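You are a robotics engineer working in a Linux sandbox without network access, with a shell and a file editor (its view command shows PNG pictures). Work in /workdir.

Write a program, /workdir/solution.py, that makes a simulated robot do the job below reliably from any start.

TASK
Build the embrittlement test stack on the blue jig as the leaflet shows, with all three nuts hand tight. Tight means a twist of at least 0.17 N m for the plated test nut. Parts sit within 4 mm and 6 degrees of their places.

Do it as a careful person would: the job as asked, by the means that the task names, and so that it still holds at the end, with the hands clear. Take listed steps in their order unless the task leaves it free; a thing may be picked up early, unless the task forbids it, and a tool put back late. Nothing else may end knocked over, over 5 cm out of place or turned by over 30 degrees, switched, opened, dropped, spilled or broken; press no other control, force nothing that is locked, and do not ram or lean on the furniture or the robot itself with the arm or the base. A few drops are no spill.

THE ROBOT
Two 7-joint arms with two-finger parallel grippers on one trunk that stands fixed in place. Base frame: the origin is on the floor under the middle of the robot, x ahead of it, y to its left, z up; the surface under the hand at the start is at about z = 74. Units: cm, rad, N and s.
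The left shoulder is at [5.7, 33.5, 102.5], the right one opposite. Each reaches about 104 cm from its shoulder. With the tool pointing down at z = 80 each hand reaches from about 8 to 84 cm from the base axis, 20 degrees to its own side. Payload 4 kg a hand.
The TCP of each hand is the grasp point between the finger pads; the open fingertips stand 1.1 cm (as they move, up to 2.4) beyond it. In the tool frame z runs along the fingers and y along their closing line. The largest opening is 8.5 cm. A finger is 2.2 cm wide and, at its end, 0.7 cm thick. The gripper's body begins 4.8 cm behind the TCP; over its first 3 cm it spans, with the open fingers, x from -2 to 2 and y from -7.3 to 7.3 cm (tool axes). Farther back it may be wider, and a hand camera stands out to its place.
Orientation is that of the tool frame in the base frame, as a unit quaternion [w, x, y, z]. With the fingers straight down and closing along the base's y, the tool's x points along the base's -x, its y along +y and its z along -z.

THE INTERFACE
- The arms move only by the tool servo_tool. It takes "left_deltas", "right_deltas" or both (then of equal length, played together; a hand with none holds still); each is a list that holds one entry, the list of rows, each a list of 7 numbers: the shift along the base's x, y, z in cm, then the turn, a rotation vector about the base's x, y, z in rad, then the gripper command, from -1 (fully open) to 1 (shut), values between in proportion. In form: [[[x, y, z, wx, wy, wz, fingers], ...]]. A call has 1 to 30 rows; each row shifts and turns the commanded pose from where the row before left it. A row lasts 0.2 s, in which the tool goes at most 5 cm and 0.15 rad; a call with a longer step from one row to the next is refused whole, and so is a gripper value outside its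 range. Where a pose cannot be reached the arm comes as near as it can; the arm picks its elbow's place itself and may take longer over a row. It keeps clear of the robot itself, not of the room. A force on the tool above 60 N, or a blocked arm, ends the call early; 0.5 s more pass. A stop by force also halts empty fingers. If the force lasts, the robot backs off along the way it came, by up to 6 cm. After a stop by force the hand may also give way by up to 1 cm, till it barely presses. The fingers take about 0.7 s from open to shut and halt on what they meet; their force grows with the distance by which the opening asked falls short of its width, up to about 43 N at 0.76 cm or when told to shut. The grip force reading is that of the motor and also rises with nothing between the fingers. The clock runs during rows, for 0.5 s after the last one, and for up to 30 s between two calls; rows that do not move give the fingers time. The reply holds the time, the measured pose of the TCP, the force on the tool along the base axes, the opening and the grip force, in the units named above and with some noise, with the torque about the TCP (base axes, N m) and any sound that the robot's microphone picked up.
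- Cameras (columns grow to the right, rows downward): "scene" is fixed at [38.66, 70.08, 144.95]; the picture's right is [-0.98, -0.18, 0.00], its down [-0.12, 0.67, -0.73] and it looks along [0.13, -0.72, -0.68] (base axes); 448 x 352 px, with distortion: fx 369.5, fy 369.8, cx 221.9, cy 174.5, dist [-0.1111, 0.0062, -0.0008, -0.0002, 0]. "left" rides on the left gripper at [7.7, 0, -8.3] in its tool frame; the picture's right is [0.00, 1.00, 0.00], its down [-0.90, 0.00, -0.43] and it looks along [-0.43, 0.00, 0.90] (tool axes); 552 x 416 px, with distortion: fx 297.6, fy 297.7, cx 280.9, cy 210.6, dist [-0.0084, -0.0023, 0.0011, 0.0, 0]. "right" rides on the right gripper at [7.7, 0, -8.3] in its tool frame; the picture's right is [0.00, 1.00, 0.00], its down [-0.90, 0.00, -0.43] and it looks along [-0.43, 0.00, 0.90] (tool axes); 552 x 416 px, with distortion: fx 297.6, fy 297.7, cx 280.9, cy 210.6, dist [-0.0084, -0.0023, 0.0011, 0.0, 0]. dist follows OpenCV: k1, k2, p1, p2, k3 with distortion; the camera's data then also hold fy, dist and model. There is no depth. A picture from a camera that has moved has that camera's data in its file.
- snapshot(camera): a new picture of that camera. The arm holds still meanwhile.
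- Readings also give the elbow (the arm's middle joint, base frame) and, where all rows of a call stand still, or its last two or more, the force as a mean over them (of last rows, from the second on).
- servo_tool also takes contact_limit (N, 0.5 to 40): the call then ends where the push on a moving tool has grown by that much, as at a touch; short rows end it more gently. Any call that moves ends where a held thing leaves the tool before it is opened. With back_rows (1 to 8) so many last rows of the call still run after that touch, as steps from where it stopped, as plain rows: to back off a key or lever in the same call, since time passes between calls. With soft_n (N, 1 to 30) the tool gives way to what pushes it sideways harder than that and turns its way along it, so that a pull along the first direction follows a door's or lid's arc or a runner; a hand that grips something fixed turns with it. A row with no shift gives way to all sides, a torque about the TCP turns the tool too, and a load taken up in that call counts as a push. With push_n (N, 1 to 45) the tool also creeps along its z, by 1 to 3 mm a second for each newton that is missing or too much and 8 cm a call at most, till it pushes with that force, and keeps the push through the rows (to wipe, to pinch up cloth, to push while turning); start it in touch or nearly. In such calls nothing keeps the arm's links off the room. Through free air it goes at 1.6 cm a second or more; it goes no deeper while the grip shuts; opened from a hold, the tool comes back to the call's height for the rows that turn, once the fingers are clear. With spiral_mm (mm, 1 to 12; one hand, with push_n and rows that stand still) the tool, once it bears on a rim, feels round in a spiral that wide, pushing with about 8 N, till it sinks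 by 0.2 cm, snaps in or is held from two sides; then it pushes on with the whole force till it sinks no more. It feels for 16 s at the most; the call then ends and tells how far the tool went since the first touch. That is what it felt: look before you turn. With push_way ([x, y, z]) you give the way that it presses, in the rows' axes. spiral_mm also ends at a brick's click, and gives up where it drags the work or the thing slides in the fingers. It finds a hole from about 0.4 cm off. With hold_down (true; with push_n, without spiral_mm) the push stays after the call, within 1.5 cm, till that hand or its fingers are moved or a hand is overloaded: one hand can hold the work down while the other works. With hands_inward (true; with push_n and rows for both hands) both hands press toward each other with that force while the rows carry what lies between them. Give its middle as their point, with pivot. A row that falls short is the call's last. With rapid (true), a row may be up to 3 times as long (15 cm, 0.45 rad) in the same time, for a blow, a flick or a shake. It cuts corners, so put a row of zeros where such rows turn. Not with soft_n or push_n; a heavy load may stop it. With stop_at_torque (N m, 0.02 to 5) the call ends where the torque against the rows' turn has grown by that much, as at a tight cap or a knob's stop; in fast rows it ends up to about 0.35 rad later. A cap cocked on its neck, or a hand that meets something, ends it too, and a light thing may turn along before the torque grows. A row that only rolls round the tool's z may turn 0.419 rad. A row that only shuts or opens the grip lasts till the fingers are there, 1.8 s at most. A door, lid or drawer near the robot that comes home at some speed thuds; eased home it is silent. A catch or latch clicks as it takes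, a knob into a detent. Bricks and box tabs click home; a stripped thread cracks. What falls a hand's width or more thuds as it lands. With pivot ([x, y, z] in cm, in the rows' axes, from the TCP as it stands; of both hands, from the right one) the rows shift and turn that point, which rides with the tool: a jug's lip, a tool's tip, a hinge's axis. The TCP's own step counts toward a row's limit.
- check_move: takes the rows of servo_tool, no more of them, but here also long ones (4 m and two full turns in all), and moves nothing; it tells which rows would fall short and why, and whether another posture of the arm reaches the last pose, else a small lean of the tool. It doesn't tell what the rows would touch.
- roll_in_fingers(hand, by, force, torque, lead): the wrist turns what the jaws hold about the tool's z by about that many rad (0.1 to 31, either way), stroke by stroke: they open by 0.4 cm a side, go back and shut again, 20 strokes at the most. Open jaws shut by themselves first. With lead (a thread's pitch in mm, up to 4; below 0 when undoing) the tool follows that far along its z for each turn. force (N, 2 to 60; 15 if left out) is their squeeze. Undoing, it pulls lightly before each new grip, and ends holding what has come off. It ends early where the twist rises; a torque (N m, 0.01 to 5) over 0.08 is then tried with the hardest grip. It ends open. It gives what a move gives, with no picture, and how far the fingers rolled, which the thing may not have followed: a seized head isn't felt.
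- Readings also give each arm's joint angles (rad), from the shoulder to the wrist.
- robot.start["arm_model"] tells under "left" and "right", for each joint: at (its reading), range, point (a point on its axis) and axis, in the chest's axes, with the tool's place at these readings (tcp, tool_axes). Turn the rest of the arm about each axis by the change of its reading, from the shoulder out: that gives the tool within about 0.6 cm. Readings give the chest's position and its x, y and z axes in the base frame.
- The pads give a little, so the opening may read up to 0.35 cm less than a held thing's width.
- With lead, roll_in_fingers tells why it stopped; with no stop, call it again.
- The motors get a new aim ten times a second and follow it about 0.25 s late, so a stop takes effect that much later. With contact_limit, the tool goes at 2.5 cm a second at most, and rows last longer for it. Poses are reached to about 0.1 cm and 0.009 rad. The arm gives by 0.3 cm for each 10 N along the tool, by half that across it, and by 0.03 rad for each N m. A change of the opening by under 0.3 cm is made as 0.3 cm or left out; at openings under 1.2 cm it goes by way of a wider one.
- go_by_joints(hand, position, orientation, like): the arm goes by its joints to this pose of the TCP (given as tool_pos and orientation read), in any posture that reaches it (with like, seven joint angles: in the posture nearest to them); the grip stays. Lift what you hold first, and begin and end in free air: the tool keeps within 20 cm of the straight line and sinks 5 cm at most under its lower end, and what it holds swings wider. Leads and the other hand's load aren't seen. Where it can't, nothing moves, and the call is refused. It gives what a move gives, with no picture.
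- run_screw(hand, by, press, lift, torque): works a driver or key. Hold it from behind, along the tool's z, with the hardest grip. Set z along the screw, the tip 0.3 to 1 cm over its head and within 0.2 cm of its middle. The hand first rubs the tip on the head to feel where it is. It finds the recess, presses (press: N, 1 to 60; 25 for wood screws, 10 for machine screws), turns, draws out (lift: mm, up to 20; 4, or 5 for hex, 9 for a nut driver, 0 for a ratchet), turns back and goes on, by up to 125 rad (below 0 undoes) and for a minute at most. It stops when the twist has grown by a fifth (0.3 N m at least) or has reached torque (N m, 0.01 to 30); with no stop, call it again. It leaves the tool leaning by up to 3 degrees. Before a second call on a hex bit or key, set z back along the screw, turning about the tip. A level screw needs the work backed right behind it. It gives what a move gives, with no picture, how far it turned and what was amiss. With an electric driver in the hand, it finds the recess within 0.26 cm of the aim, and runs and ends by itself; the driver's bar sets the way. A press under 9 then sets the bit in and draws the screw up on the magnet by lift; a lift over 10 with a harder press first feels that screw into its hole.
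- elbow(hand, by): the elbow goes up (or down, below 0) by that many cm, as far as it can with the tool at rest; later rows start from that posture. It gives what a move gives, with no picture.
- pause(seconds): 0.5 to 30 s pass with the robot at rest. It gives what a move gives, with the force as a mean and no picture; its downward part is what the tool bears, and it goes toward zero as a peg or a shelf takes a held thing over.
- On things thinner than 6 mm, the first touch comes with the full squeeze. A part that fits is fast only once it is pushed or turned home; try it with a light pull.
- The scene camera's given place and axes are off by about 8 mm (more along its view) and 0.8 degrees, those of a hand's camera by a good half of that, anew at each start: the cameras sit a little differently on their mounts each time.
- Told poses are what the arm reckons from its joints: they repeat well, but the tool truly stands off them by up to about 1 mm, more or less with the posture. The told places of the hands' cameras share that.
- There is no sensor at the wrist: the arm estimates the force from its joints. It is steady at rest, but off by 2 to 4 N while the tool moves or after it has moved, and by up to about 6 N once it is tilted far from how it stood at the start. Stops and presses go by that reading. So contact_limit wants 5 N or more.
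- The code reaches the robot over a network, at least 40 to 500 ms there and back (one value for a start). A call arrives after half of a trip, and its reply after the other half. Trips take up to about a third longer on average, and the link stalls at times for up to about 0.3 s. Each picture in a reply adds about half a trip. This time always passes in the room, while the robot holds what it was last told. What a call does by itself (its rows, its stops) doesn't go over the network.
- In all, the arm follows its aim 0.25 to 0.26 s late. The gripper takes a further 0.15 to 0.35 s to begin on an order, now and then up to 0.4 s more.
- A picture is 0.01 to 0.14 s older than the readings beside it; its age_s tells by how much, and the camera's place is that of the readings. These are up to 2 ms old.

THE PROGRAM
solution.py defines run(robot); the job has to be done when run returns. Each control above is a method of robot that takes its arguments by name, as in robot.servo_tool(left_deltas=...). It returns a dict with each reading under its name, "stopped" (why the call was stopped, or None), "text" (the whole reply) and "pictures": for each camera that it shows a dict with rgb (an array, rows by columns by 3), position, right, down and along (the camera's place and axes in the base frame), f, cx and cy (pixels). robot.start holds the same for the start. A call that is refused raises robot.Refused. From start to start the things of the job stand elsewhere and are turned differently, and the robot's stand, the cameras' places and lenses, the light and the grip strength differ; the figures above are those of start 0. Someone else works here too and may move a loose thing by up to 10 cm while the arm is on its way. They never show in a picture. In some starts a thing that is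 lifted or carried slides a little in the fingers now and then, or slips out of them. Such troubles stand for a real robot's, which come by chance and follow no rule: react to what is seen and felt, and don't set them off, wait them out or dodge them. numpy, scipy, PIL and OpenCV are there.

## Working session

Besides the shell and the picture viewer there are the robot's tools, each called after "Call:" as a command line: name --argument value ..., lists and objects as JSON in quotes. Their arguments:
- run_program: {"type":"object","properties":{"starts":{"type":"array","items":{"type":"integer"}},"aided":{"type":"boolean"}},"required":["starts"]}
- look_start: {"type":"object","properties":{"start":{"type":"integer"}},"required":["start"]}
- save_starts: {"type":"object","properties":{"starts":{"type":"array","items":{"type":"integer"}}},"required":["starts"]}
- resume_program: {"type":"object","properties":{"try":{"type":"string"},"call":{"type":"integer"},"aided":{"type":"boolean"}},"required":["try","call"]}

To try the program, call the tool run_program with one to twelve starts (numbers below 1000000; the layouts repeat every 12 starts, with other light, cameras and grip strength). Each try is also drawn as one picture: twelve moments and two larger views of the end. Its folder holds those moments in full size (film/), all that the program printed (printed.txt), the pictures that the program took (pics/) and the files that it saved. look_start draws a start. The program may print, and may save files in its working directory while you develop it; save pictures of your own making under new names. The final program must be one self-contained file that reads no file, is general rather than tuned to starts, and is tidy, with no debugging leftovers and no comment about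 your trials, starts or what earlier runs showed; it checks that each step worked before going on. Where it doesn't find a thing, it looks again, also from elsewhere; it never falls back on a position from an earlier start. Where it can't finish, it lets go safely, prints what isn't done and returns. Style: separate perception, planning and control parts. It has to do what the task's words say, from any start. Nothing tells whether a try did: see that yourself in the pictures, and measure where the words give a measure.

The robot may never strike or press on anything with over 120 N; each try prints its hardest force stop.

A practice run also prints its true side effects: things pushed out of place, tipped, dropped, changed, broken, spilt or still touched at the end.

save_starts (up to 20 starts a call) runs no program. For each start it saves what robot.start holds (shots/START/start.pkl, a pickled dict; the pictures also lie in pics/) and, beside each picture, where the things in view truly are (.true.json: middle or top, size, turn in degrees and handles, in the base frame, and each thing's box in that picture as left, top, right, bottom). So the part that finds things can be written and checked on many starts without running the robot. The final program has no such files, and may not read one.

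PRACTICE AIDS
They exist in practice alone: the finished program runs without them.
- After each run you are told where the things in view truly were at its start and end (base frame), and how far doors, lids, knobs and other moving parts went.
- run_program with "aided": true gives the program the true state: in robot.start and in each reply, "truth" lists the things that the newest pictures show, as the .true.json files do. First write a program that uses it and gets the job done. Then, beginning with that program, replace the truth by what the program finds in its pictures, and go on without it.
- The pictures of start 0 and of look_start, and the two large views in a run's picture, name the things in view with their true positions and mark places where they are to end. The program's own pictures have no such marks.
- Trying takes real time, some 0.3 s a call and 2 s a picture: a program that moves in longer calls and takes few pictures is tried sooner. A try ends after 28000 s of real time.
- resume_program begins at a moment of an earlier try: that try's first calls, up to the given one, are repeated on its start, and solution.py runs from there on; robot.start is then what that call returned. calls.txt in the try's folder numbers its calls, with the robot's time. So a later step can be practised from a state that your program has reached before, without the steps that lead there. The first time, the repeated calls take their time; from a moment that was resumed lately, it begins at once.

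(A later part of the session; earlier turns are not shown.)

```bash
        """From the shoulder to the wrist."""
        return tool.p - self.hand * tool.axis - self.shoulder

    def slack(self, tool):
        return self.upper + self.fore - norm(self.span(tool))

    def angles(self, tool):
        """The lean, the yaw within the last joint's travel, and that yaw as seen from the shoulder."""
        lean = unit(cross(tool.axis, UP)) * angle_between(tool.axis, -UP)
        outward = bearing(self.span(tool))
        spin = (self.sign * (bearing(-rot(-lean) @ tool.R[:, 0]) - outward) + 0.5) % (2 * np.pi) - 0.5
        return lean, outward + self.sign * spin, spin

    def strain(self, tool, lift=0.0):
        """How awkward a pose is, with the room to lift the tool from it; infinite out of reach."""
        span = self.span(tool)
        length, slack = norm(span), min(self.slack(tool), self.slack(tool.raised(lift)) + 0.3)
        if slack < 1.2 or length < 32:
            return np.inf
        spin = self.angles(tool)[2] / DEG
        dip = np.arccos((self.fore ** 2 + length ** 2 - self.upper ** 2) / (2 * self.fore * length))
        forearm = rot(unit(cross(UP, span)) * dip) @ span
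        bend = angle_between(forearm, tool.axis) / DEG
        if not (10 < spin < 310 and 15 < bend < 110):
            return np.inf
        return 0.3 * max(0, 5 - slack) + 0.04 * max(0, 35 - spin) + 0.002 * spin + 0.05 * max(0, 35 - bend)

    def within(self, tool):
        """The pose, drawn toward the shoulder if it lies too far out."""
        inward = -unit(self.span(tool) * [1, 1, 0])
        return tool.shifted(inward * 1.2 * max(0, 0.9 - self.slack(tool)))

    def path(self, start, goal, step, turn):
        """Poses after the start up to the goal, at most a step and a turn apart."""
        (lean_a, yaw_a, _), (lean_b, yaw_b, _) = self.angles(start), self.angles(goal)
        if start.angle_to(goal) < 0.3:
            yaw_b = yaw_a + wrap(yaw_b - yaw_a)
        count = int(max(norm(goal.p - start.p) / step, (abs(yaw_b - yaw_a) + norm(lean_b - lean_a)) / turn)) + 1
        return [Pose(start.p + t * (goal.p - start.p), attitude(yaw_a + t * (yaw_b - yaw_a), lean_a + t * (lean_b - lean_a)))
                for t in np.arange(1, count + 1) / count]


class Room:
    """The obstacles near a place."""

    def __init__(self, world, centre, reach, but=None):
        def near(points):
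            return points[np.linalg.norm(points[:, :2] - centre[:2], axis=1) < reach + 0.8 * (points[:, 2] - world.table)]
        things = world.around(centre, reach + 8, but) + world.stands + [world.board]
        self.world = world
        self.hard = near(np.vstack([world.leaflet] + [thing.skin for thing in things]))
        self.soft = near(world.hull.points)

    def headroom(self, tool, gap):
        """Height of the hand above the table or the board."""
        corners = tool(hand_corners(gap))
        return float(np.min(corners[:, 2] - self.world.ground(corners, 0.1)))

    def clearance(self, tool, gap, load=None, cloth_too=False):
        points = np.vstack([self.hard, self.soft]) if cloth_too else self.hard
        points = tool.local(points)
        points = points[points[:, 2] < (5 if load is None else 14)]
        if not len(points):
            return 3.0
        nearest = hand_distance(points, gap).min()
        if load is not None:
            nearest = min(nearest, load.shape.distance(load.pose.local(points)).min())
        return min(float(nearest), 3.0)

    def cloth_cost(self, tool, gap):
        """Grows with the cloth that the hand would push into or have between its fingers."""
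        points = tool.local(self.soft)
        points = points[points[:, 2] < 3.5]
        if not len(points):
            return 0.0
        pinched = (np.abs(points[:, 0]) < 1.7) & (np.abs(points[:, 1]) < gap / 2 + 1.2) & (points[:, 2] > -2)
        return 1.2 * np.sqrt(np.sum(hand_distance(points, gap) < 0.5) + 6 * np.sum(pinched))

    def cloth_in_sight(self, eye, target):
        sight = unit(eye - target)
        rel = self.soft - target
        return bool(np.any((rel @ sight > 1.5) & (np.linalg.norm(np.cross(rel, sight), axis=1) < 0.7)))


def lowest(tool, gap, load=None):
    """Height of the lowest point of the hand and what it holds."""
    points = hand_corners(gap) if load is None else np.vstack([hand_corners(gap), load.pose(load.shape.corners)])
    return float(tool(points)[:, 2].min())


def route(reach, world, start, goal, gap, load):
    """Waypoints from one tool pose to another: up, across above everything, and down."""
    floor = world.jig.p[2] + BOLT_TOP + 1.3
    hang = max(pose.p[2] - lowest(pose, gap, load) for pose in [start] + reach.path(start, goal, 100, 0.4))
    room = Room(world, (start.p + goal.p) / 2, norm(goal.p - start.p) / 2 + 10)
    for height in floor + hang + np.arange(0, 19, 2.0):
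        a, b = (reach.within(pose.raised(max(0, height - pose.p[2]))) for pose in (start, goal))
        if all(room.clearance(pose, gap, load, cloth_too=True) > 1.0 for pose in reach.path(a, b, 4, 0.5)[:-1]):
            break
    return [a, b, goal]


def viewpoint(reach, world, start, target, distance, taken=(), spin=None):
    """A tool pose that has the target in the middle of the picture, from a side not yet taken."""
    outward = bearing(target - reach.shoulder)
    room = Room(world, target, distance)
    yaw_now = reach.angles(start)[1]
    options = []
    for farther, lean, turn in itertools.product((0, 4, 9, 15), (0, 12, 24), range(30, 301, 30)):
        yaw = outward + reach.sign * turn * DEG
        R = attitude(yaw, heading(outward - np.pi / 2) * lean * DEG)
        sight = -R @ MOUNT.axis
        tool = Pose(target + (distance + farther) * sight - R @ MOUNT.p, R)
        cost = reach.strain(tool) + 0.15 * farther + 0.03 * lean
        cost += 0.2 * abs(yaw - yaw_now) if spin is None else 0.03 * abs(turn - spin)
        cost += sum(8 * max(0, 1 - angle_between(sight, old - target) / 0.55) for old in taken)
        if cost < np.inf and lowest(tool, OPEN) > world.table + 10.5:
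            options.append((cost + 3 * room.cloth_in_sight(tool(MOUNT.p), target), tool))
    for _, tool in sorted(options, key=lambda option: option[0]):
        if room.clearance(tool, OPEN, cloth_too=True) > 1.5:
            return tool
    return None


# A way to hold a kind of thing: the place on its axis, how far the fingertips go beyond it, the
# stretch of the axis along which it can be pinched, its width there, the closing directions
# (degrees from its x axis) and a cost.
Hold = namedtuple("Hold", "z depth low high width turns cost")
ALL_ROUND, FLATS, CORNERS = range(0, 360, 15), range(0, 360, 60), range(30, 360, 60)
HOLDS = {
    "bolt": [Hold(2.5, 1.15, -2.7, 3.6, 1.6, ALL_ROUND, 0), Hold(0.8, 1.0, -2.7, 3.6, 1.6, ALL_ROUND, 0.6),
             Hold(-1.3, 1.0, -2.7, 3.6, 1.6, ALL_ROUND, 1.2), Hold(-3.4, 0.9, -3.75, -2.75, 2.4, FLATS, 2),
             Hold(-3.4, 0.9, -3.75, -2.75, 2.77, CORNERS, 2.5)],
    "plate": [Hold(0, 0.42, -0.5, 0.5, 4.0, (90, 270), 0)],
    "sleeve": [Hold(0, 0.65, -1.25, 1.25, 2.9, ALL_ROUND, 0), Hold(0, -0.15, -1.25, 1.25, 2.9, ALL_ROUND, 0.8)],
    "washer": [Hold(0, 0.32, -0.2, 0.2, 3.2, ALL_ROUND, 0)],
    "nut": [Hold(0, 0.45, -0.75, 0.75, 2.4, FLATS, 0), Hold(0, 0.0, -0.75, 0.75, 2.4, FLATS, 1.5),
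            Hold(0, 0.45, -0.75, 0.75, 2.77, CORNERS, 1), Hold(0, 0.0, -0.75, 0.75, 2.77, CORNERS, 2.5)],
}
SLANTS = [0] + [side * angle for angle in (5, 10, 15, 22, 30, *range(40, 141, 10)) for side in (-1, 1)]
SEAT_TURNS = {"bolt": FLATS, "plate": (0, 180)}
SEAT_SLANT = {"nut": 4, "washer": 12}   # degrees between the tool and the axis; 18 for the others
LET_GO_TILT = {"bolt": 3, "sleeve": 14}  # degrees from which a thing falls onto its foot; 24 for the others
DETOUR = 6.0                            # cost of setting a thing down to take it anew

Grasp = namedtuple("Grasp", "reach tool opening width load")
Placing = namedtuple("Placing", "cost seat goal")


def upright_in_hand(load):
    """The same held thing, with its axis toward the wrist if both its ends are alike."""
    return load.at(load.pose @ FLIP) if load.kind != "bolt" and load.pose.axis[2] > 0 else load


def can_seat(load):
    """Whether a thing is held straight enough to go onto the stack."""
    load = upright_in_hand(load)
    on_flats = abs(wrap(bearing(load.pose.R[1]), np.pi / 3)) < 0.15
    return angle_between(load.pose.axis, -UP) < SEAT_SLANT.get(load.kind, 18) * DEG and (on_flats or load.kind != "nut")


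def hover_height(world, goal, load):
    """How far above its goal a thing is held to be looked at: just clear of the bolts."""
    return world.jig.p[2] + BOLT_TOP + 1.6 - load.at(goal).skin[:, 2].min()


class Placer:
    """Chooses where a held thing goes: into one of the free seats, or to a clear spot on the table."""

    def __init__(self, world, seats, spoilt=()):
        self.world, self.seats = world, seats
        self.at_jig = Room(world, world.jig.p, 16)
        spots = world.board.pose(at_height(grid(3.0, 18, 4.6) + [0, -22], -0.5))
        middle = spots.mean(0)
        self.at_spots = Room(world, middle, 35)
        taken = np.vstack([self.at_spots.hard, self.at_spots.soft, *spoilt])
        free = cKDTree(taken[:, :2]).query(spots[:, :2])[0]
        merit = np.minimum(free, 9) - 0.08 * np.abs(spots[:, 1])
        self.spots = [spots[merit.argmax()]]
        self.spots.append(spots[np.argmax(merit - 20 * (np.linalg.norm(spots - self.spots[0], axis=1) < 8))])

    def seatings(self, reach, load):
        for seat in self.seats if can_seat(load) else ():
            lift = hover_height(self.world, seat.pose, load)
            for turn in SEAT_TURNS.get(load.kind, ALL_ROUND):
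                goal = seat.pose @ Pose(R=rot(UP * turn * DEG))
                yield Placing(reach.strain(goal @ load.pose.inverse(), lift), seat, goal)

    def set_downs(self, reach, load):
        held = DOWN @ load.pose.R
        slant = angle_between(held[:, 2], UP)
        hinge = unit(cross(UP, held[:, 2]))
        most = LET_GO_TILT.get(load.kind, 24) * DEG
        tilts = [(0, 0)] + [(share * most, 1.5 * share) for share in (0.5, 1) if slant > 0.5]
        if slant > 0.7 and load.kind in ("bolt", "sleeve", "nut"):
            tilts.append((RESTS[load.kind][1][0] * DEG, 1.3 * DETOUR))
        for tilt, cost in tilts:
            if abs(tilt - slant) < 58 * DEG:
                R = rot(hinge * (tilt - slant)) @ held
                foot = (load.shape.corners @ R.T)[:, 2].min()
                for spot, turn in itertools.product(self.spots, range(0, 360, 30)):
                    goal = Pose(spot - UP * foot, rot(UP * turn * DEG) @ R)
                    strain = reach.strain(goal @ load.pose.inverse(), 9)
                    yield Placing(DETOUR + cost + 2 * abs(tilt - slant) ** 2 + strain, None, goal)

    def placings(self, reach, load, width):
        """The ways to put a thing (upright in the hand) down, the cheapest first."""
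        gap = width + 1.0
        for options in (self.seatings, self.set_downs):
            for placing in sorted((p for p in options(reach, load) if p.cost < np.inf), key=lambda p: p.cost):
                room = self.at_jig if placing.seat else self.at_spots
                tool = (placing.goal @ load.pose.inverse()).raised(0.6)
                if room.headroom(tool, gap) > 0 and room.clearance(tool, gap, None if placing.seat else load) > 0.05:
                    yield placing


def grip_poses(thing):
    """Tool poses that pinch a thing, each with its hold and a cost."""
    axis = thing.pose.axis
    for hold in HOLDS[thing.kind]:
        if thing.kind == "bolt" and axis[2] > 0.7 and hold.z < 2:
            continue
        first = thing.pose.R[:, 0] if hold.turns is not ALL_ROUND or axis[2] > 0.99 else unit(cross(axis, UP))
        for turn in hold.turns:
            closing = rot(axis * turn * DEG) @ first
            roll = abs(np.arcsin(np.clip(closing[2], -1, 1))) / DEG
            for slant in SLANTS if roll < (36 if hold.turns is not ALL_ROUND else 20) else ():
                along = rot(closing * slant * DEG) @ -axis
                lean = angle_between(along, -UP) / DEG
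                if lean < 58:
                    tcp = thing.p + hold.z * axis + (hold.depth - fingertip(hold.width)) * along
                    tool = Pose(tcp, np.array([cross(closing, along), closing, along]).T)
                    yield tool, hold, hold.cost + 0.04 * lean + 0.05 * roll


def way_out(tool):
    """The most upward direction in which the fingers can slide past a thing."""
    closing = tool.R[:, 1]
    return unit(UP - closing[2] * closing)


def workable_grasp(reach, room, thing, tool, hold):
    """The grasp at this pose, kept off the table, and its cost; None if it can't be made."""
    out = way_out(tool)
    least = 0.12 if thing.kind in ("washer", "plate") else 0.25
    tool = tool.shifted(out * max(0, least - room.headroom(tool, hold.width)) / out[2])
    load = thing.at(tool.inverse() @ thing.pose)
    line = load.pose(np.outer(np.linspace(hold.low, hold.high, 40), UP))
    pinched = np.mean((np.abs(line[:, 0]) < 1.1) & (line[:, 2] < fingertip(hold.width))) * (hold.high - hold.low)
    share = pinched / min(hold.high - hold.low, 1.6)
    if share < 0.45 or hand_distance(load.skin, hold.width + 0.5).min() < 0.08:
        return None
    options = []
    for spare, cost in ((1.8, 0), (1.2, 0.3), (0.7, 1.2)):
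        opening = hold.width + spare
        clear = room.clearance(tool, opening)
        if clear > 0.1 and room.headroom(tool, opening) > 0.1:
            cost += 4 * max(0, 0.6 - clear) + 4 * max(0, 0.8 - share) + room.cloth_cost(tool, opening)
            options.append((cost, Grasp(reach, tool, opening, hold.width, load)))
    return min(options, key=lambda option: option[0], default=None)


def grasps(reaches, world, thing, placer, failed=()):
    """Grasps of a thing with the best placing that each allows, the cheapest first."""
    room, order, queue = Room(world, thing.p, 14, thing), itertools.count(), []
    for tool, hold, cost in grip_poses(thing):
        detour = 0 if can_seat(thing.at(tool.inverse() @ thing.pose)) else DETOUR
        cost += sum(3 for old in failed if norm(old.p - tool.p) < 2 and old.angle_to(tool) < 0.4)
        for reach in reaches:
            total = cost + reach.strain(tool, 9) + 0.01 * abs(thing.p[1] - reach.shoulder[1])
            if total < np.inf:
                queue.append((total + detour, next(order), "pose", detour, (reach, room, thing, tool, hold)))
    heapq.heapify(queue)
    while queue:
        cost, _, stage, detour, item = heapq.heappop(queue)
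        if stage == "pose":
            option = workable_grasp(*item)
            if option:
                heapq.heappush(queue, (cost + option[0], next(order), "grasp", detour, option[1]))
        elif stage == "grasp":
            placing = next(placer.placings(item.reach, upright_in_hand(item.load), item.width), None)
            if placing:
                heapq.heappush(queue, (cost - detour + placing.cost, next(order), "whole", 0, (item, placing)))
        else:
            yield item


E
cat > src/g_control.py <<'E'
# ======================================================================================
# Control
# ======================================================================================

class Mishap(Exception):
    """A step went wrong and can be tried anew."""


class GiveUp(Exception):
    """The job can't be finished."""


class Arm:
    """One arm with its gripper and its camera."""

    POSTURE = [-0.7, 0.5, -1.0, 1.6, 0.45, 1.3, 1.8]    # elbow up and out, the wrist unwound
    SHUT = 0.0

    def __init__(self, robot, side):
        self.robot, self.side = robot, side
        self.reach, self.camera = Reach(robot.start, side), Camera()
        self.rest = Pose([34, 42 * SIDES[side], 106], attitude(0.9 * SIDES[side], np.zeros(3)))
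        self.load, self.width = None, None      # the held thing in the tool frame, and its width
        self.read(robot.start)
        self.opening = min(self.gap, OPEN)

    def read(self, reply):
        w, x, y, z = reply[f"{self.side}_orientation"]
        self.pose = Pose(reply[f"{self.side}_tool_pos"], Rotation.from_quat([x, y, z, w]).as_matrix())
        self.gap, self.joints = reply[f"{self.side}_finger_gap"], np.array(reply[f"{self.side}_joint angles"])

    def call(self, control, **arguments):
        """Runs one control of the robot; a held thing has to be there still afterwards."""
        try:
            reply = getattr(self.robot, control)(**arguments)
        except self.robot.Refused as reason:
            raise Mishap(f"{control} was refused: {reason}") from reason
        self.read(reply)
        if self.load and (self.gap < self.width - 0.75 or "left the" in (reply["stopped"] or "")):
            kind, self.load = self.load.kind, None
            raise Mishap(f"the {kind} slipped out of the {self.side} hand")
        return reply

    def rows(self, waypoints, step, turn):
        poses = [self.pose]
        for waypoint in waypoints:
            poses += self.reach.path(poses[-1], waypoint, step, turn)
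        fingers = 1 - 2 * self.opening / OPEN
        return [[*map(float, b.p - a.p), *map(float, rotvec(b.R @ a.R.T)), fingers] for a, b in zip(poses, poses[1:])]

    def still(self, count):
        return [[0.0] * 6 + [1 - 2 * self.opening / OPEN]] * count

    def play(self, rows, **options):
        """Plays rows in as many calls as they need; tells why they were stopped, if they were."""
        for i in range(0, len(rows), 30):
            stopped = self.call("servo_tool", **{f"{self.side}_deltas": [rows[i:i + 30]]}, **options)["stopped"]
            if stopped:
                return stopped
        return None

    def can_follow(self, *waypoints):
        rows = self.rows(waypoints, 25, 0.8)
        try:
            return not any("fall short" in key for key in self.robot.check_move(**{f"{self.side}_deltas": [rows[:30]]}))
        except self.robot.Refused:
            return False

    def move(self, *waypoints, step=4.0):
        """Goes through free air."""
        stopped = self.play(self.rows(waypoints, step, 0.135) + self.still(1))
        if stopped:
            raise Mishap(f"the {self.side} arm was stopped: {stopped}")

    def feel(self, *waypoints, force=8.0):
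        """Goes slowly, till the last waypoint or a touch; tells whether it touched."""
        return bool(self.play(self.rows(waypoints, 0.35, 0.03), contact_limit=force))

    def route(self, world, goal, start=None):
        return route(self.reach, world, start or self.pose, goal, max(self.gap, self.opening), self.load)

    def travel(self, world, goal):
        self.move(*self.route(world, goal), step=3.0 if self.load else 4.5)

    def arrive(self, world, goal):
        """Travels to a pose that has to be met."""
        self.travel(world, goal)
        if norm(self.pose.p - goal.p) > 0.8 or self.pose.angle_to(goal) > 0.06:
            raise Mishap(f"the {self.side} arm fell short")

    def set_fingers(self, opening):
        self.opening = opening
        self.play(self.still(3))

    def let_go(self, spare=1.2):
        self.load = None
        self.set_fingers(min(self.gap + spare, OPEN))

    def find_hole(self):
        """Feels round on a rim for the hole, then presses in."""
        self.play(self.still(3), push_n=10.0, spiral_mm=5.0, push_way=[0.0, 0.0, -1.0])

    def screw(self, torque):
        """Turns what is between the fingers clockwise for a while; tells whether the torque was reached."""
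        self.load = None
        reply = self.call("roll_in_fingers", hand=self.side, by=31.0, force=20.0, torque=torque, lead=2.0)
        self.opening = self.gap
        return "torque asked" in (reply["stopped"] or "")

    def look(self, known=None):
        picture = self.robot.snapshot(camera=self.side)["pictures"][self.side]
        if self.load and known is not None:
            known = known + [self.load.at(self.pose @ self.load.pose)]
        return View(picture, self.camera, self.pose.p, self.gap, known)

    def go_by_joints(self, goal):
        x, y, z, w = map(float, Rotation.from_matrix(goal.R).as_quat())
        self.call("go_by_joints", hand=self.side, position=list(map(float, goal.p)), orientation=[w, x, y, z],
                  like=self.POSTURE)

    def park(self, world):
        """Goes out of the other arm's way, and back into its usual posture."""
        if norm(self.pose.p - self.rest.p) > 3:
            self.travel(world, self.rest)
        if np.abs(self.joints - self.POSTURE).max() > 1.2:
            self.go_by_joints(self.rest)


E
cat > src/h_job.py <<'E'
# ======================================================================================
# The job
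# ======================================================================================

Layer = namedtuple("Layer", "name kind slots height")   # height of its middle above the jig's middle
LAYERS = [
    Layer("the bolts", "bolt", SLOTS, 4.2), Layer("the lower plate", "plate", (0,), 1.95),
    Layer("the sleeves", "sleeve", SLOTS, 3.7), Layer("the upper plate", "plate", (0,), 5.45),
    Layer("the washers", "washer", SLOTS, 6.15), Layer("the nuts", "nut", SLOTS, 7.1),
]
NUT_RUN = 1.2       # from where a nut meets the thread down to its washer
TORQUE = 0.38       # N m: hand tight, and well over the 0.17 asked


class Job:
    def __init__(self, robot):
        self.arms = {side: Arm(robot, side) for side in SIDES}
        self.world = None
        self.working = None         # the arm that is not parked
        self.lead = None            # where the part that was last handled is likely to be
        self.failed_grasps = []

    def use(self, arm):
        if self.working not in (None, arm):
            self.working.park(self.world)
        self.working = arm
        return arm

    # ---- looking ----

    def look_at(self, arm, target, distance, taken=(), spin=None):
        """A list with the view of a target, or an empty one where the arm can't get to see it."""
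        tool = viewpoint(arm.reach, self.world, arm.pose, target, distance, taken, spin)
        if tool is None:
            return []
        self.use(arm).opening = OPEN
        arm.travel(self.world, tool)
        return [arm.look(self.world.coloured())]

    def nearest_arm(self, point):
        return min(self.arms.values(), key=lambda arm: norm(point - arm.reach.shoulder) - 8 * (arm is self.working))

    def examine(self, point, distance=22.0, reach=12.0, wanted=None, taken=()):
        """Looks at a place from two sides and brings the world up to date there."""
        arm, views = self.nearest_arm(point), []
        for _ in range(2):
            views += self.look_at(arm, point, distance, [*taken, *(view.pose.p for view in views)])
        if views:
            self.world.review(views, point, reach, wanted)
        return views

    def spot_jig(self):
        for x, y, height, yaw in ((46, 6, 104, 0.0), (50, -6, 102, 0.4), (42, 16, 108, 0.0), (56, 8, 102, 1.2)):
            for arm in self.arms.values():
                arm.opening = OPEN
                arm.move(Pose([x, y * arm.reach.sign, height], attitude(yaw * arm.reach.sign, np.zeros(3))))
                jig = find_jig(arm.look())
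                if jig:
                    self.working = arm
                    return jig
                arm.move(arm.rest)
        raise GiveUp("the blue jig is not to be seen")

    def measure_jig(self, arm):
        """Calibrates an arm's camera on the jig, whose height it takes by a light touch."""
        views = []
        for distance, spin in ((27, 30), (22, 120), (25, 210), (22, 300), (22, 60)):
            views += self.look_at(arm, self.world.jig.p + 1.3 * UP, distance, spin=spin)
        jig = calibrate(views, self.world.jig)
        touches = [Pose(jig.pose([slot * PITCH / 2, 0, 1.3 + fingertip(0)]), attitude(jig.pose.yaw + turn, np.zeros(3)))
                   for slot in (-1, 1) for turn in (-np.pi / 2, np.pi / 2)]
        touch = min(touches, key=lambda tool: arm.reach.strain(tool, 9))
        if arm.reach.strain(touch, 9) < np.inf:
            arm.opening = arm.SHUT
            arm.arrive(self.world, touch.raised(1.3))
            if arm.feel(touch.raised(-0.9), force=7.0) and arm.pose.p[2] < touch.p[2] + 0.8:
                jig = calibrate(views, jig.at(jig.pose.raised(arm.pose.p[2] - touch.p[2])), height_known=True)
            arm.move(touch.raised(8))
        return jig, views

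    def sweep(self, arm, distance, spins, shift=0.0):
        """Views of an arm's half of the table."""
        places = [(-21, 10), (3, 8), (3, 26), (1, 44), (-20, 36)]
        views = []
        for (back, along), spin in zip(places, itertools.cycle(spins)):
            target = self.world.board.pose([-arm.reach.sign * (along + shift), back, 0.5])
            views += self.look_at(arm, target, distance, spin=spin)
        return views

    def survey(self):
        """Finds the jig, calibrates both cameras and finds all the loose things."""
        for arm in self.arms.values():
            arm.go_by_joints(arm.rest)
        self.world = World(self.spot_jig())
        jigs, views = [], []
        for arm in sorted(self.arms.values(), key=lambda arm: arm is not self.working):
            jig, close_views = self.measure_jig(arm)
            jigs.append(jig.pose)
            self.world = World(jig)
            views += close_views + self.sweep(arm, 33, (30, 90, 30, 60, 120))
        middle = Pose(np.mean([jig.p for jig in jigs], 0), rot(UP * np.mean([jig.yaw for jig in jigs])))
        self.world = World(Thing("jig", middle))
        views = [view.afresh(self.world.coloured()) for view in views]
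        self.world.hull.carve(views)
        self.world.discover(views)

    def candidates(self, kind):
        """Parts of a kind, each freshly seen from close by; looks ever wider when none is left."""
        def confirmed():
            examined = []
            while True:
                waiting = [t for t in self.world.loose(kind) if all(norm(t.p - p) > 1.5 for p in examined)]
                if not waiting:
                    return
                place = min(waiting, key=lambda t: self.lead is None or norm(t.p - self.lead) > 12).p
                self.examine(place)
                found = [t for t in self.world.loose(kind) if norm(t.p - place) < 2.5]
                examined += [place] + [t.p for t in found[:1]]
                if not found:
                    self.lead = place
                yield from found[:1]

        yield from confirmed()
        taken = []
        for distance in (27, 34) if self.lead is not None else ():
            taken += [view.pose.p for view in self.examine(self.lead, distance, distance - 10, kind, taken)]
            yield from confirmed()
        for distance, spins, shift in ((33, (120, 30), 0), (26, (60, 150), -6), (26, (210, 30), 5)):
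            for arm in self.arms.values():
                views = self.sweep(arm, distance, spins, shift)
                self.world.hull.carve(views)
                self.world.discover(views, wanted=kind)
                yield from confirmed()

    # ---- handling ----

    def choose_grasp(self, kind, seats):
        reaches = [arm.reach for arm in self.arms.values()]
        for thing in self.candidates(kind):
            options = grasps(reaches, self.world, thing, Placer(self.world, seats), self.failed_grasps)
            for grasp, placing in itertools.islice(options, 25):
                arm = self.use(self.arms[grasp.reach.side])
                there = (placing.goal @ upright_in_hand(grasp.load).pose.inverse()).raised(4)
                if arm.can_follow(*arm.route(self.world, grasp.tool), *arm.route(self.world, there, grasp.tool)):
                    return arm, thing, grasp
        raise GiveUp(f"no {kind} is to be found within reach")

    def pick(self, arm, thing, grasp):
        self.lead = thing.p
        out = way_out(grasp.tool)
        clear = max(thing.skin[:, 2].max() + 0.6 - lowest(grasp.tool, grasp.opening), 1.0) / out[2]
        arm.opening = grasp.opening
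        arm.arrive(self.world, grasp.tool.shifted(out * (clear + 2)))
        view, others = arm.look(self.world.coloured()), self.world.around(thing.p, 8, thing)
        seen = thing
        if Trace(view, thing, others).share > 0.35:
            prior = firmness([0.15, 0.15, 0.005], [1e-4, 1e-4, 0.02])
            seen = judge(fit(thing, [view], prior, others), [view], others)
            if seen.score < 0.5:
                raise Mishap(f"the {thing.kind} is no longer where it was")
        tool = seen.pose @ grasp.load.pose.inverse()
        self.failed_grasps.append(grasp.tool)
        arm.move(tool.shifted(out * clear))
        if arm.feel(tool.shifted(out * (clear - 0.2)), tool) and norm(arm.pose.p - tool.p) > 0.35:
            raise Mishap(f"the fingers met something beside the {thing.kind}")
        arm.set_fingers(arm.SHUT)
        if abs(arm.gap - grasp.width) > 0.45:
            arm.set_fingers(grasp.opening)
            raise Mishap(f"the fingers did not close on the {thing.kind}")
        self.failed_grasps.pop()
        self.world.take(thing)
        held = arm.pose.inverse() @ seen.pose
        arm.load = upright_in_hand(thing.at(Pose(held.p * [1, 0, 1], grasp.load.pose.R)))
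        arm.width = arm.gap
        arm.move(arm.pose.shifted(out * 2.5), step=1.0)

    def present(self, arm, seats, spoilt):
        """Carries the held thing to just above where it goes, and sees how it sits in the fingers."""
        for _ in range(3):
            for placing in itertools.islice(Placer(self.world, seats, spoilt).placings(arm.reach, arm.load, arm.width), 15):
                tool = placing.goal @ arm.load.pose.inverse()
                hover = tool.raised(hover_height(self.world, placing.goal, arm.load) if placing.seat else 4)
                if arm.can_follow(*arm.route(self.world, hover), tool):
                    break
            else:
                raise Mishap(f"there is no way to put the {arm.load.kind} down")
            arm.arrive(self.world, hover)
            view, before = arm.look(self.world.coloured()), arm.load.pose
            arm.load = upright_in_hand(in_hand(view, arm.load))
            if norm(arm.load.p - before.p) < 0.6 and angle_between(arm.load.pose.axis, before.axis) < 4 * DEG:
                break
        return placing, view

    def set_down(self, arm, goal):
        """Stands the held thing on the table; tells whether the table was there to take it."""
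        thing, tool = arm.load.at(goal), goal @ arm.load.pose.inverse()
        arm.move(tool.raised(1.5), step=1.5)
        touched = arm.feel(tool.raised(-1.0), force=7.0)
        if not touched or arm.pose.p[2] > tool.p[2] + 1.0:
            arm.move(tool.raised(4), step=1.5)
            return False
        arm.let_go(1.8)
        arm.move(arm.pose.raised(thing.skin[:, 2].max() + 1.5 - lowest(arm.pose, arm.opening)), step=2.0)
        self.world.things.append(thing)
        self.lead = thing.p
        return True

    def insert(self, arm, goal, view):
        """Lowers the held thing into its pocket or over its bolts; tells whether it went in."""
        kind, world = arm.load.kind, self.world
        hiding = [arm.load.at(view.tool @ arm.load.pose)] + [t for t in world.around(goal.p, 12) if t in world.things]
        goal = goal.shifted(common_shift([world.jig, *world.stack], view, hiding))
        if kind == "nut":
            goal = goal.raised(NUT_RUN)
        rim = world.jig.p[2] + (1.3 if kind == "bolt" else BOLT_TOP) - arm.load.at(goal).skin[:, 2].min()
        tool = goal @ arm.load.pose.inverse()

        def short():
            return arm.pose.p[2] - tool.p[2]

        arm.move(tool.raised(rim + 0.7), step=1.5)
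        arm.feel(tool.raised(rim + 0.5), tool.raised(-0.5))
        if short() > max(rim - 0.6, 0.22):
            arm.find_hole()
        if 0.5 < short() < rim - 0.6:
            arm.feel(arm.pose.raised(-short() - 0.5), force=16.0)
        if short() < max(rim - 0.8, 0.3):
            return True
        arm.move(arm.pose.raised(rim + 1.5 - short()), step=1.0)
        return False

    def deliver(self, arm, seats):
        """Puts the held thing into a seat, which is returned, or else sets it down to be taken anew."""
        spoilt = []
        for attempt in range(6):
            placing, view = self.present(arm, seats if attempt < 3 else [], spoilt)
            if placing.seat and self.insert(arm, placing.goal, view):
                return placing.seat
            if not placing.seat:
                if self.set_down(arm, placing.goal):
                    return None
                spoilt.append(placing.goal.p)
        raise Mishap(f"the {arm.load.kind} could not be put down")

    def tighten(self, arm):
        """Runs the nut between the fingers down its bolt; tells whether it came tight."""
        return any(arm.screw(TORQUE) for _ in range(5))

    def seated(self, seat, views):
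        """The part in a seat as the views show it, or None if it isn't properly there."""
        others = self.world.around(seat.p, 10)
        turns = [seat.at(seat.pose @ Pose(R=rot(UP * turn * DEG))) for turn in (range(0, 60, 12) if seat.kind == "nut" else [0])]
        prior = firmness([0.04, 0.04, 0.5], [0.01, 0.01, 0.2])
        part, = best_of([judge(fit(turn, views, prior, others), views, others) for turn in turns], 1)
        if part.score > 0.55 and norm(part.p - seat.p) < 0.35 and angle_between(part.pose.axis, UP) < 4 * DEG:
            return seat.at(Pose(seat.p, rot(UP * part.pose.yaw)))
        return None

    def confirm(self, arm, seat):
        """Looks at a seat, from up to three sides; a part that sits in it joins the stack."""
        taken = []
        for _ in range(3):
            views = self.look_at(arm, seat.p, 20, taken)
            taken += [view.pose.p for view in views]
            part = self.seated(seat, views)
            if part:
                self.world.stack.append(part)
                return True
        return False

    def add_part(self, kind, seats):
        """Brings one part a step nearer to its seat; returns the seat once it is filled."""
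        arm, thing, grasp = self.choose_grasp(kind, seats)
        self.pick(arm, thing, grasp)
        seat = self.deliver(arm, seats)
        if seat is None:
            return None
        self.lead = seat.p
        if kind == "nut":
            tight = self.tighten(arm)
        else:
            tight = True
            arm.let_go()
        arm.move(arm.pose.raised(self.world.jig.p[2] + BOLT_TOP + 1.5 - lowest(arm.pose, arm.opening)), step=2.0)
        if not (tight and self.confirm(arm, seat)):
            raise Mishap(f"the {kind} does not sit as it should")
        self.lead = None
        return seat

    def recover(self):
        """Gets the working hand empty and clear of everything."""
        arm = self.working
        if arm.load:
            self.deliver(arm, [])
        elif arm.gap < 0.5 and lowest(arm.pose, arm.gap) > self.world.table + 2:
            self.lead = np.r_[arm.pose.p[:2], self.world.table + 1]
        arm.move(arm.reach.within(arm.pose.raised(max(0, self.world.table + 11 - lowest(arm.pose, arm.gap)))), step=2.0)

    def build(self, layer):
        seats = [Thing(layer.kind, self.world.jig.pose @ Pose([slot * PITCH, 0, layer.height])) for slot in layer.slots]
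        troubled = False
        for _ in range(6 + 5 * len(seats)):
            try:
                if troubled:
                    self.recover()
                troubled = False
                filled = self.add_part(layer.kind, seats)
                seats = [seat for seat in seats if seat is not filled]
            except Mishap as mishap:
                print(f"Trying anew: {mishap}")
                troubled = True
            if not seats:
                return
        raise GiveUp(f"too many attempts at {layer.name} failed")

    def withdraw(self):
        """Lets go of anything held, and takes both hands away."""
        try:
            if self.world and self.working:
                self.recover()
                self.working.park(self.world)
        except Mishap as mishap:
            print(f"The hands could not be taken away: {mishap}")


def run(robot):
    job, to_do = Job(robot), list(LAYERS)
    try:
        job.survey()
        while to_do:
            job.build(to_do[0])
            print(f"Done: {to_do.pop(0).name}")
    except (GiveUp, Mishap) as reason:
        print(f"Not done: {', '.join(layer.name for layer in to_do)} ({reason})")
    job.withdraw()
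E
cat > dev/debug.py <<'E'


# ---------------- dev only ----------------
import time as _time, pickle as _pickle
np.set_printoptions(precision=2,suppress=True,linewidth=220)
_LOG=open('log.txt','w'); _T0=_time.time(); _S={'t':0,'n':0,'truth':[],'views':[]}
_KIND={'plated test bolt':'bolt','spacer sleeve':'sleeve','plated test nut':'nut','hardened washer':'washer','hardened plate':'plate','bolt jig':'jig'}
def _log(*a): print('[%d %4.0f %4.0f]'%(_S['n'],_S['t'],_time.time()-_T0),*a,file=_LOG,flush=True)
def _true(kind,p):
    c=[t for t in _S['truth'] if _KIND.get(t['name'])==kind]
    if not c: return ''
    t=min(c,key=lambda t:norm(t['centre']-p)); return 'err%s tilt %s yaw %s'%(p-t['centre'],t['tilt'],t['yaw'])
def _th(t): return '%s%s t%.0f y%.0f s%.2f e%.1f'%(t.kind,t.p,angle_between(t.pose.axis,UP)/DEG,t.pose.yaw/DEG,t.score,t.evidence)
class _Robot:
    def __init__(s,r): s.r=r; s.start=r.start; s.Refused=r.Refused
    def __getattr__(s,name):
        def f(**k):
            _S['n']+=1
            r=getattr(s.r,name)(**k)
            _S['t']=r.get('t',_S['t'])
            if r.get('truth'): _S['truth']=r['truth']
            opts={a:b for a,b in k.items() if not a.endswith('deltas')}
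            side=k.get('hand') or ('left' if 'left_deltas' in k else 'right')
            if name=='check_move':
                if 'fall short' in r['text']: _log('   check',r['text'][:260])
            elif name!='snapshot' and (opts or r['stopped']):
                _log('   ',name,opts if name=='servo_tool' else (r.get('fingers rolled'),r[side+'_joint angles'] if name=='go_by_joints' else ''),r[side+'_tool_pos'],'gap',r[side+'_finger_gap'],'F',r[side+'_contact_force'],(r['stopped'] or '').replace('the force on the tool changed by as much as was asked; the commanded pose now lies on the row\'s line, as far along as the tool got','TOUCH')[:300],
                  {a:b for a,b in r.items() if 'spiral_mm' in k and not a.startswith(('left','right','chest')) and a not in('t','text','stopped','truth','pictures')} or '')
            return r
        return f
def _wrap(owner,name,after=None,before=None):
    g=owner[name] if isinstance(owner,dict) else getattr(owner,name)
    def f(*a,**k):
        if before: before(*a,**k)
        try: r=g(*a,**k)
        except Mishap as e:
            if not getattr(e,'seen',0): e.seen=1; _log('MISHAP',name,e)
            raise
        if after: after(r,*a,**k)
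        return r
    if isinstance(owner,dict): owner[name]=f
    else: setattr(owner,name,f)
def _look(v,arm,*a,**k):
    v.n=_S['n']
    _pickle.dump(dict(picture={a:b for a,b in v.picture.items() if a!='rgb'},side=arm.side,tcp=v.tool.p,gap=v.gap,error=(arm.camera.error.p,arm.camera.error.R),cast=arm.camera.cast,
        load=arm.load and (arm.load.kind,arm.load.p,arm.load.pose.R),truth=_S['truth'],
        world=_S['job'].world and {k:[(t.kind,t.p,t.pose.R,t.score,t.evidence) for t in ts] for k,ts in (('jig',[_S['job'].world.jig]),('stack',_S['job'].world.stack),('things',_S['job'].world.things))}),open('views.pkl','ab'))
_wrap(Arm,'look',_look)
_G=globals()
_wrap(_G,'find_jig',lambda r,v:_log('find_jig',r and _th(r),r and _true('jig',r.p)))
_wrap(_G,'calibrate',lambda r,vs,*a,**k:_log('calibrate',len(vs),_th(r),_true('jig',r.p),'cam',vs[0].camera.error.p,rotvec(vs[0].camera.error.R)/DEG,'cast %.2f'%vs[0].camera.cast))
_wrap(Job,'survey',lambda r,j:[_log('  found',_th(t)) for t in sorted(j.world.things,key=lambda t:t.kind)]+[_log('hull',len(j.world.hull.points))])
_wrap(Job,'examine',lambda r,j,p,*a,**k:_log('examine',p,a[:3],[v.n for v in r],[_th(t)+' '+_true(t.kind,t.p) for t in j.world.things if norm(t.p-p)<(3 if not a else 14)]))
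_wrap(Job,'sweep',lambda r,j,arm,*a:_log('sweep',arm.side,a,[v.n for v in r]))
def _gr(r,j,*a):
    arm,t,g=r; l,y,s=arm.reach.angles(g.tool)
    _log('grasp',arm.side,_th(t),'tcp',g.tool.p,'lean %.0f spin %.0f open %.1f w %.1f slack %.1f'%(norm(l)/DEG,s/DEG,g.opening,g.width,arm.reach.slack(g.tool)),'seat' if can_seat(g.load) else 'DETOUR')
_wrap(Job,'choose_grasp',_gr)
_wrap(Job,'pick',lambda r,j,arm,t,g:_log('picked gap',arm.gap,'load',arm.load.p,_true(t.kind,arm.pose(arm.load.p))))
def _ih(r,v,load): _log('in_hand',v.n,'d',r.p-load.p,'rot',rotvec(r.pose.R@load.pose.R.T)/DEG,'s%.2f'%r.score,_true(r.kind,v.tool(r.p)))
_wrap(_G,'in_hand',_ih)
_wrap(_G,'common_shift',lambda r,ts,*a:_log('shift',r,_true('jig',ts[0].p+r)))
_wrap(Job,'present',lambda r,j,arm,*a:_log('present','seat' if r[0].seat else 'table',r[0].goal.p,'lean %.0f'%(norm(arm.reach.angles(arm.pose)[0])/DEG)))
_wrap(Job,'insert',lambda r,j,arm,g,v:_log('insert',r,'off',arm.pose(arm.load.p)-g.p,_true(arm.load.kind,g.p)))
_wrap(Job,'set_down',lambda r,j,arm,g:_log('set_down',r))
_wrap(Job,'confirm',lambda r,j,arm,s:_log('confirm',r,_true(s.kind,s.p)))
_wrap(Job,'add_part'); _wrap(Job,'recover',None,lambda j:_log('recover'))
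_oseated=Job.seated
def _seated(j,seat,views):
    keep=_G['best_of']; got=[]
    _G['best_of']=lambda ts,n:(got.extend(keep(ts,n)),keep(ts,n))[1]
    try: r=_oseated(j,seat,views)
    finally: _G['best_of']=keep
    _log('seated',[v.n for v in views],bool(r),'d',got[0].p-seat.p,'tilt %.1f s%.2f'%(angle_between(got[0].pose.axis,UP)/DEG,got[0].score)); return r
Job.seated=_seated
_oinit=Job.__init__
def _init(j,r): _oinit(j,r); _S['job']=j
Job.__init__=_init
_run=run
def run(robot):
    cv2.setNumThreads(1)
    _run(_Robot(robot)); _log('end'); print('calls',_S['n'],'sim',_S['t'],'real %.0f cpu %.0f'%(_time.time()-_T0,_time.process_time()))
E
cat > build.sh <<'E'
#!/bin/bash
# usage: build.sh [extra files...]
cd /workdir; cat src/*.py "$@" > solution.py; python3 -m py_compile solution.py && wc -l solution.py; rm -rf __pycache__
E
chmod +x build.sh; echo 'del LAYERS[1:]' > dev/only1.py; echo 'del LAYERS[5:]' > dev/only5.py;  ./build.sh dev/debug.py dev/only1.py; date
```

```text
1808 solution.py
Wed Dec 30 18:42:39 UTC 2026
```

```bash
cd /workdir; ls; wc -l src/*.py dev/*.py; cat build.sh; ls runs | tail -30
```

```text
build.sh
dev
pics
runs
shots
solution.py
src
start0
v
   110 src/a_head.py
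   241 src/b_shapes.py
   324 src/c_vision.py
   152 src/d_find.py
   121 src/e_world.py
   314 src/f_plan.py
   128 src/g_control.py
   335 src/h_job.py
    55 dev/base.py
    82 dev/debug.py
    21 dev/e1.py
    23 dev/e2.py
    29 dev/e3.py
    48 dev/e4.py
    25 dev/e5.py
    37 dev/e6.py
    37 dev/lab.py
    17 dev/mont.py
     1 dev/only1.py
     1 dev/only5.py
    16 dev/t1.py
    16 dev/t10.py
    29 dev/t2.py
    11 dev/t3.py
    30 dev/t4.py
    16 dev/t5.py
    18 dev/t6.py
    26 dev/t7.py
    10 dev/t8.py
    19 dev/t9.py
  2292 total
#!/bin/bash
# usage: build.sh [extra files...]
cd /workdir; cat src/*.py "$@" > solution.py; python3 -m py_compile solution.py && wc -l solution.py; rm -rf __pycache__
003_start2
004_start2
005_start2
006_start4
007_start4
008_start4
009_start4
010_start0
010_start10
010_start3
010_start5
010_start7
010_start9
```

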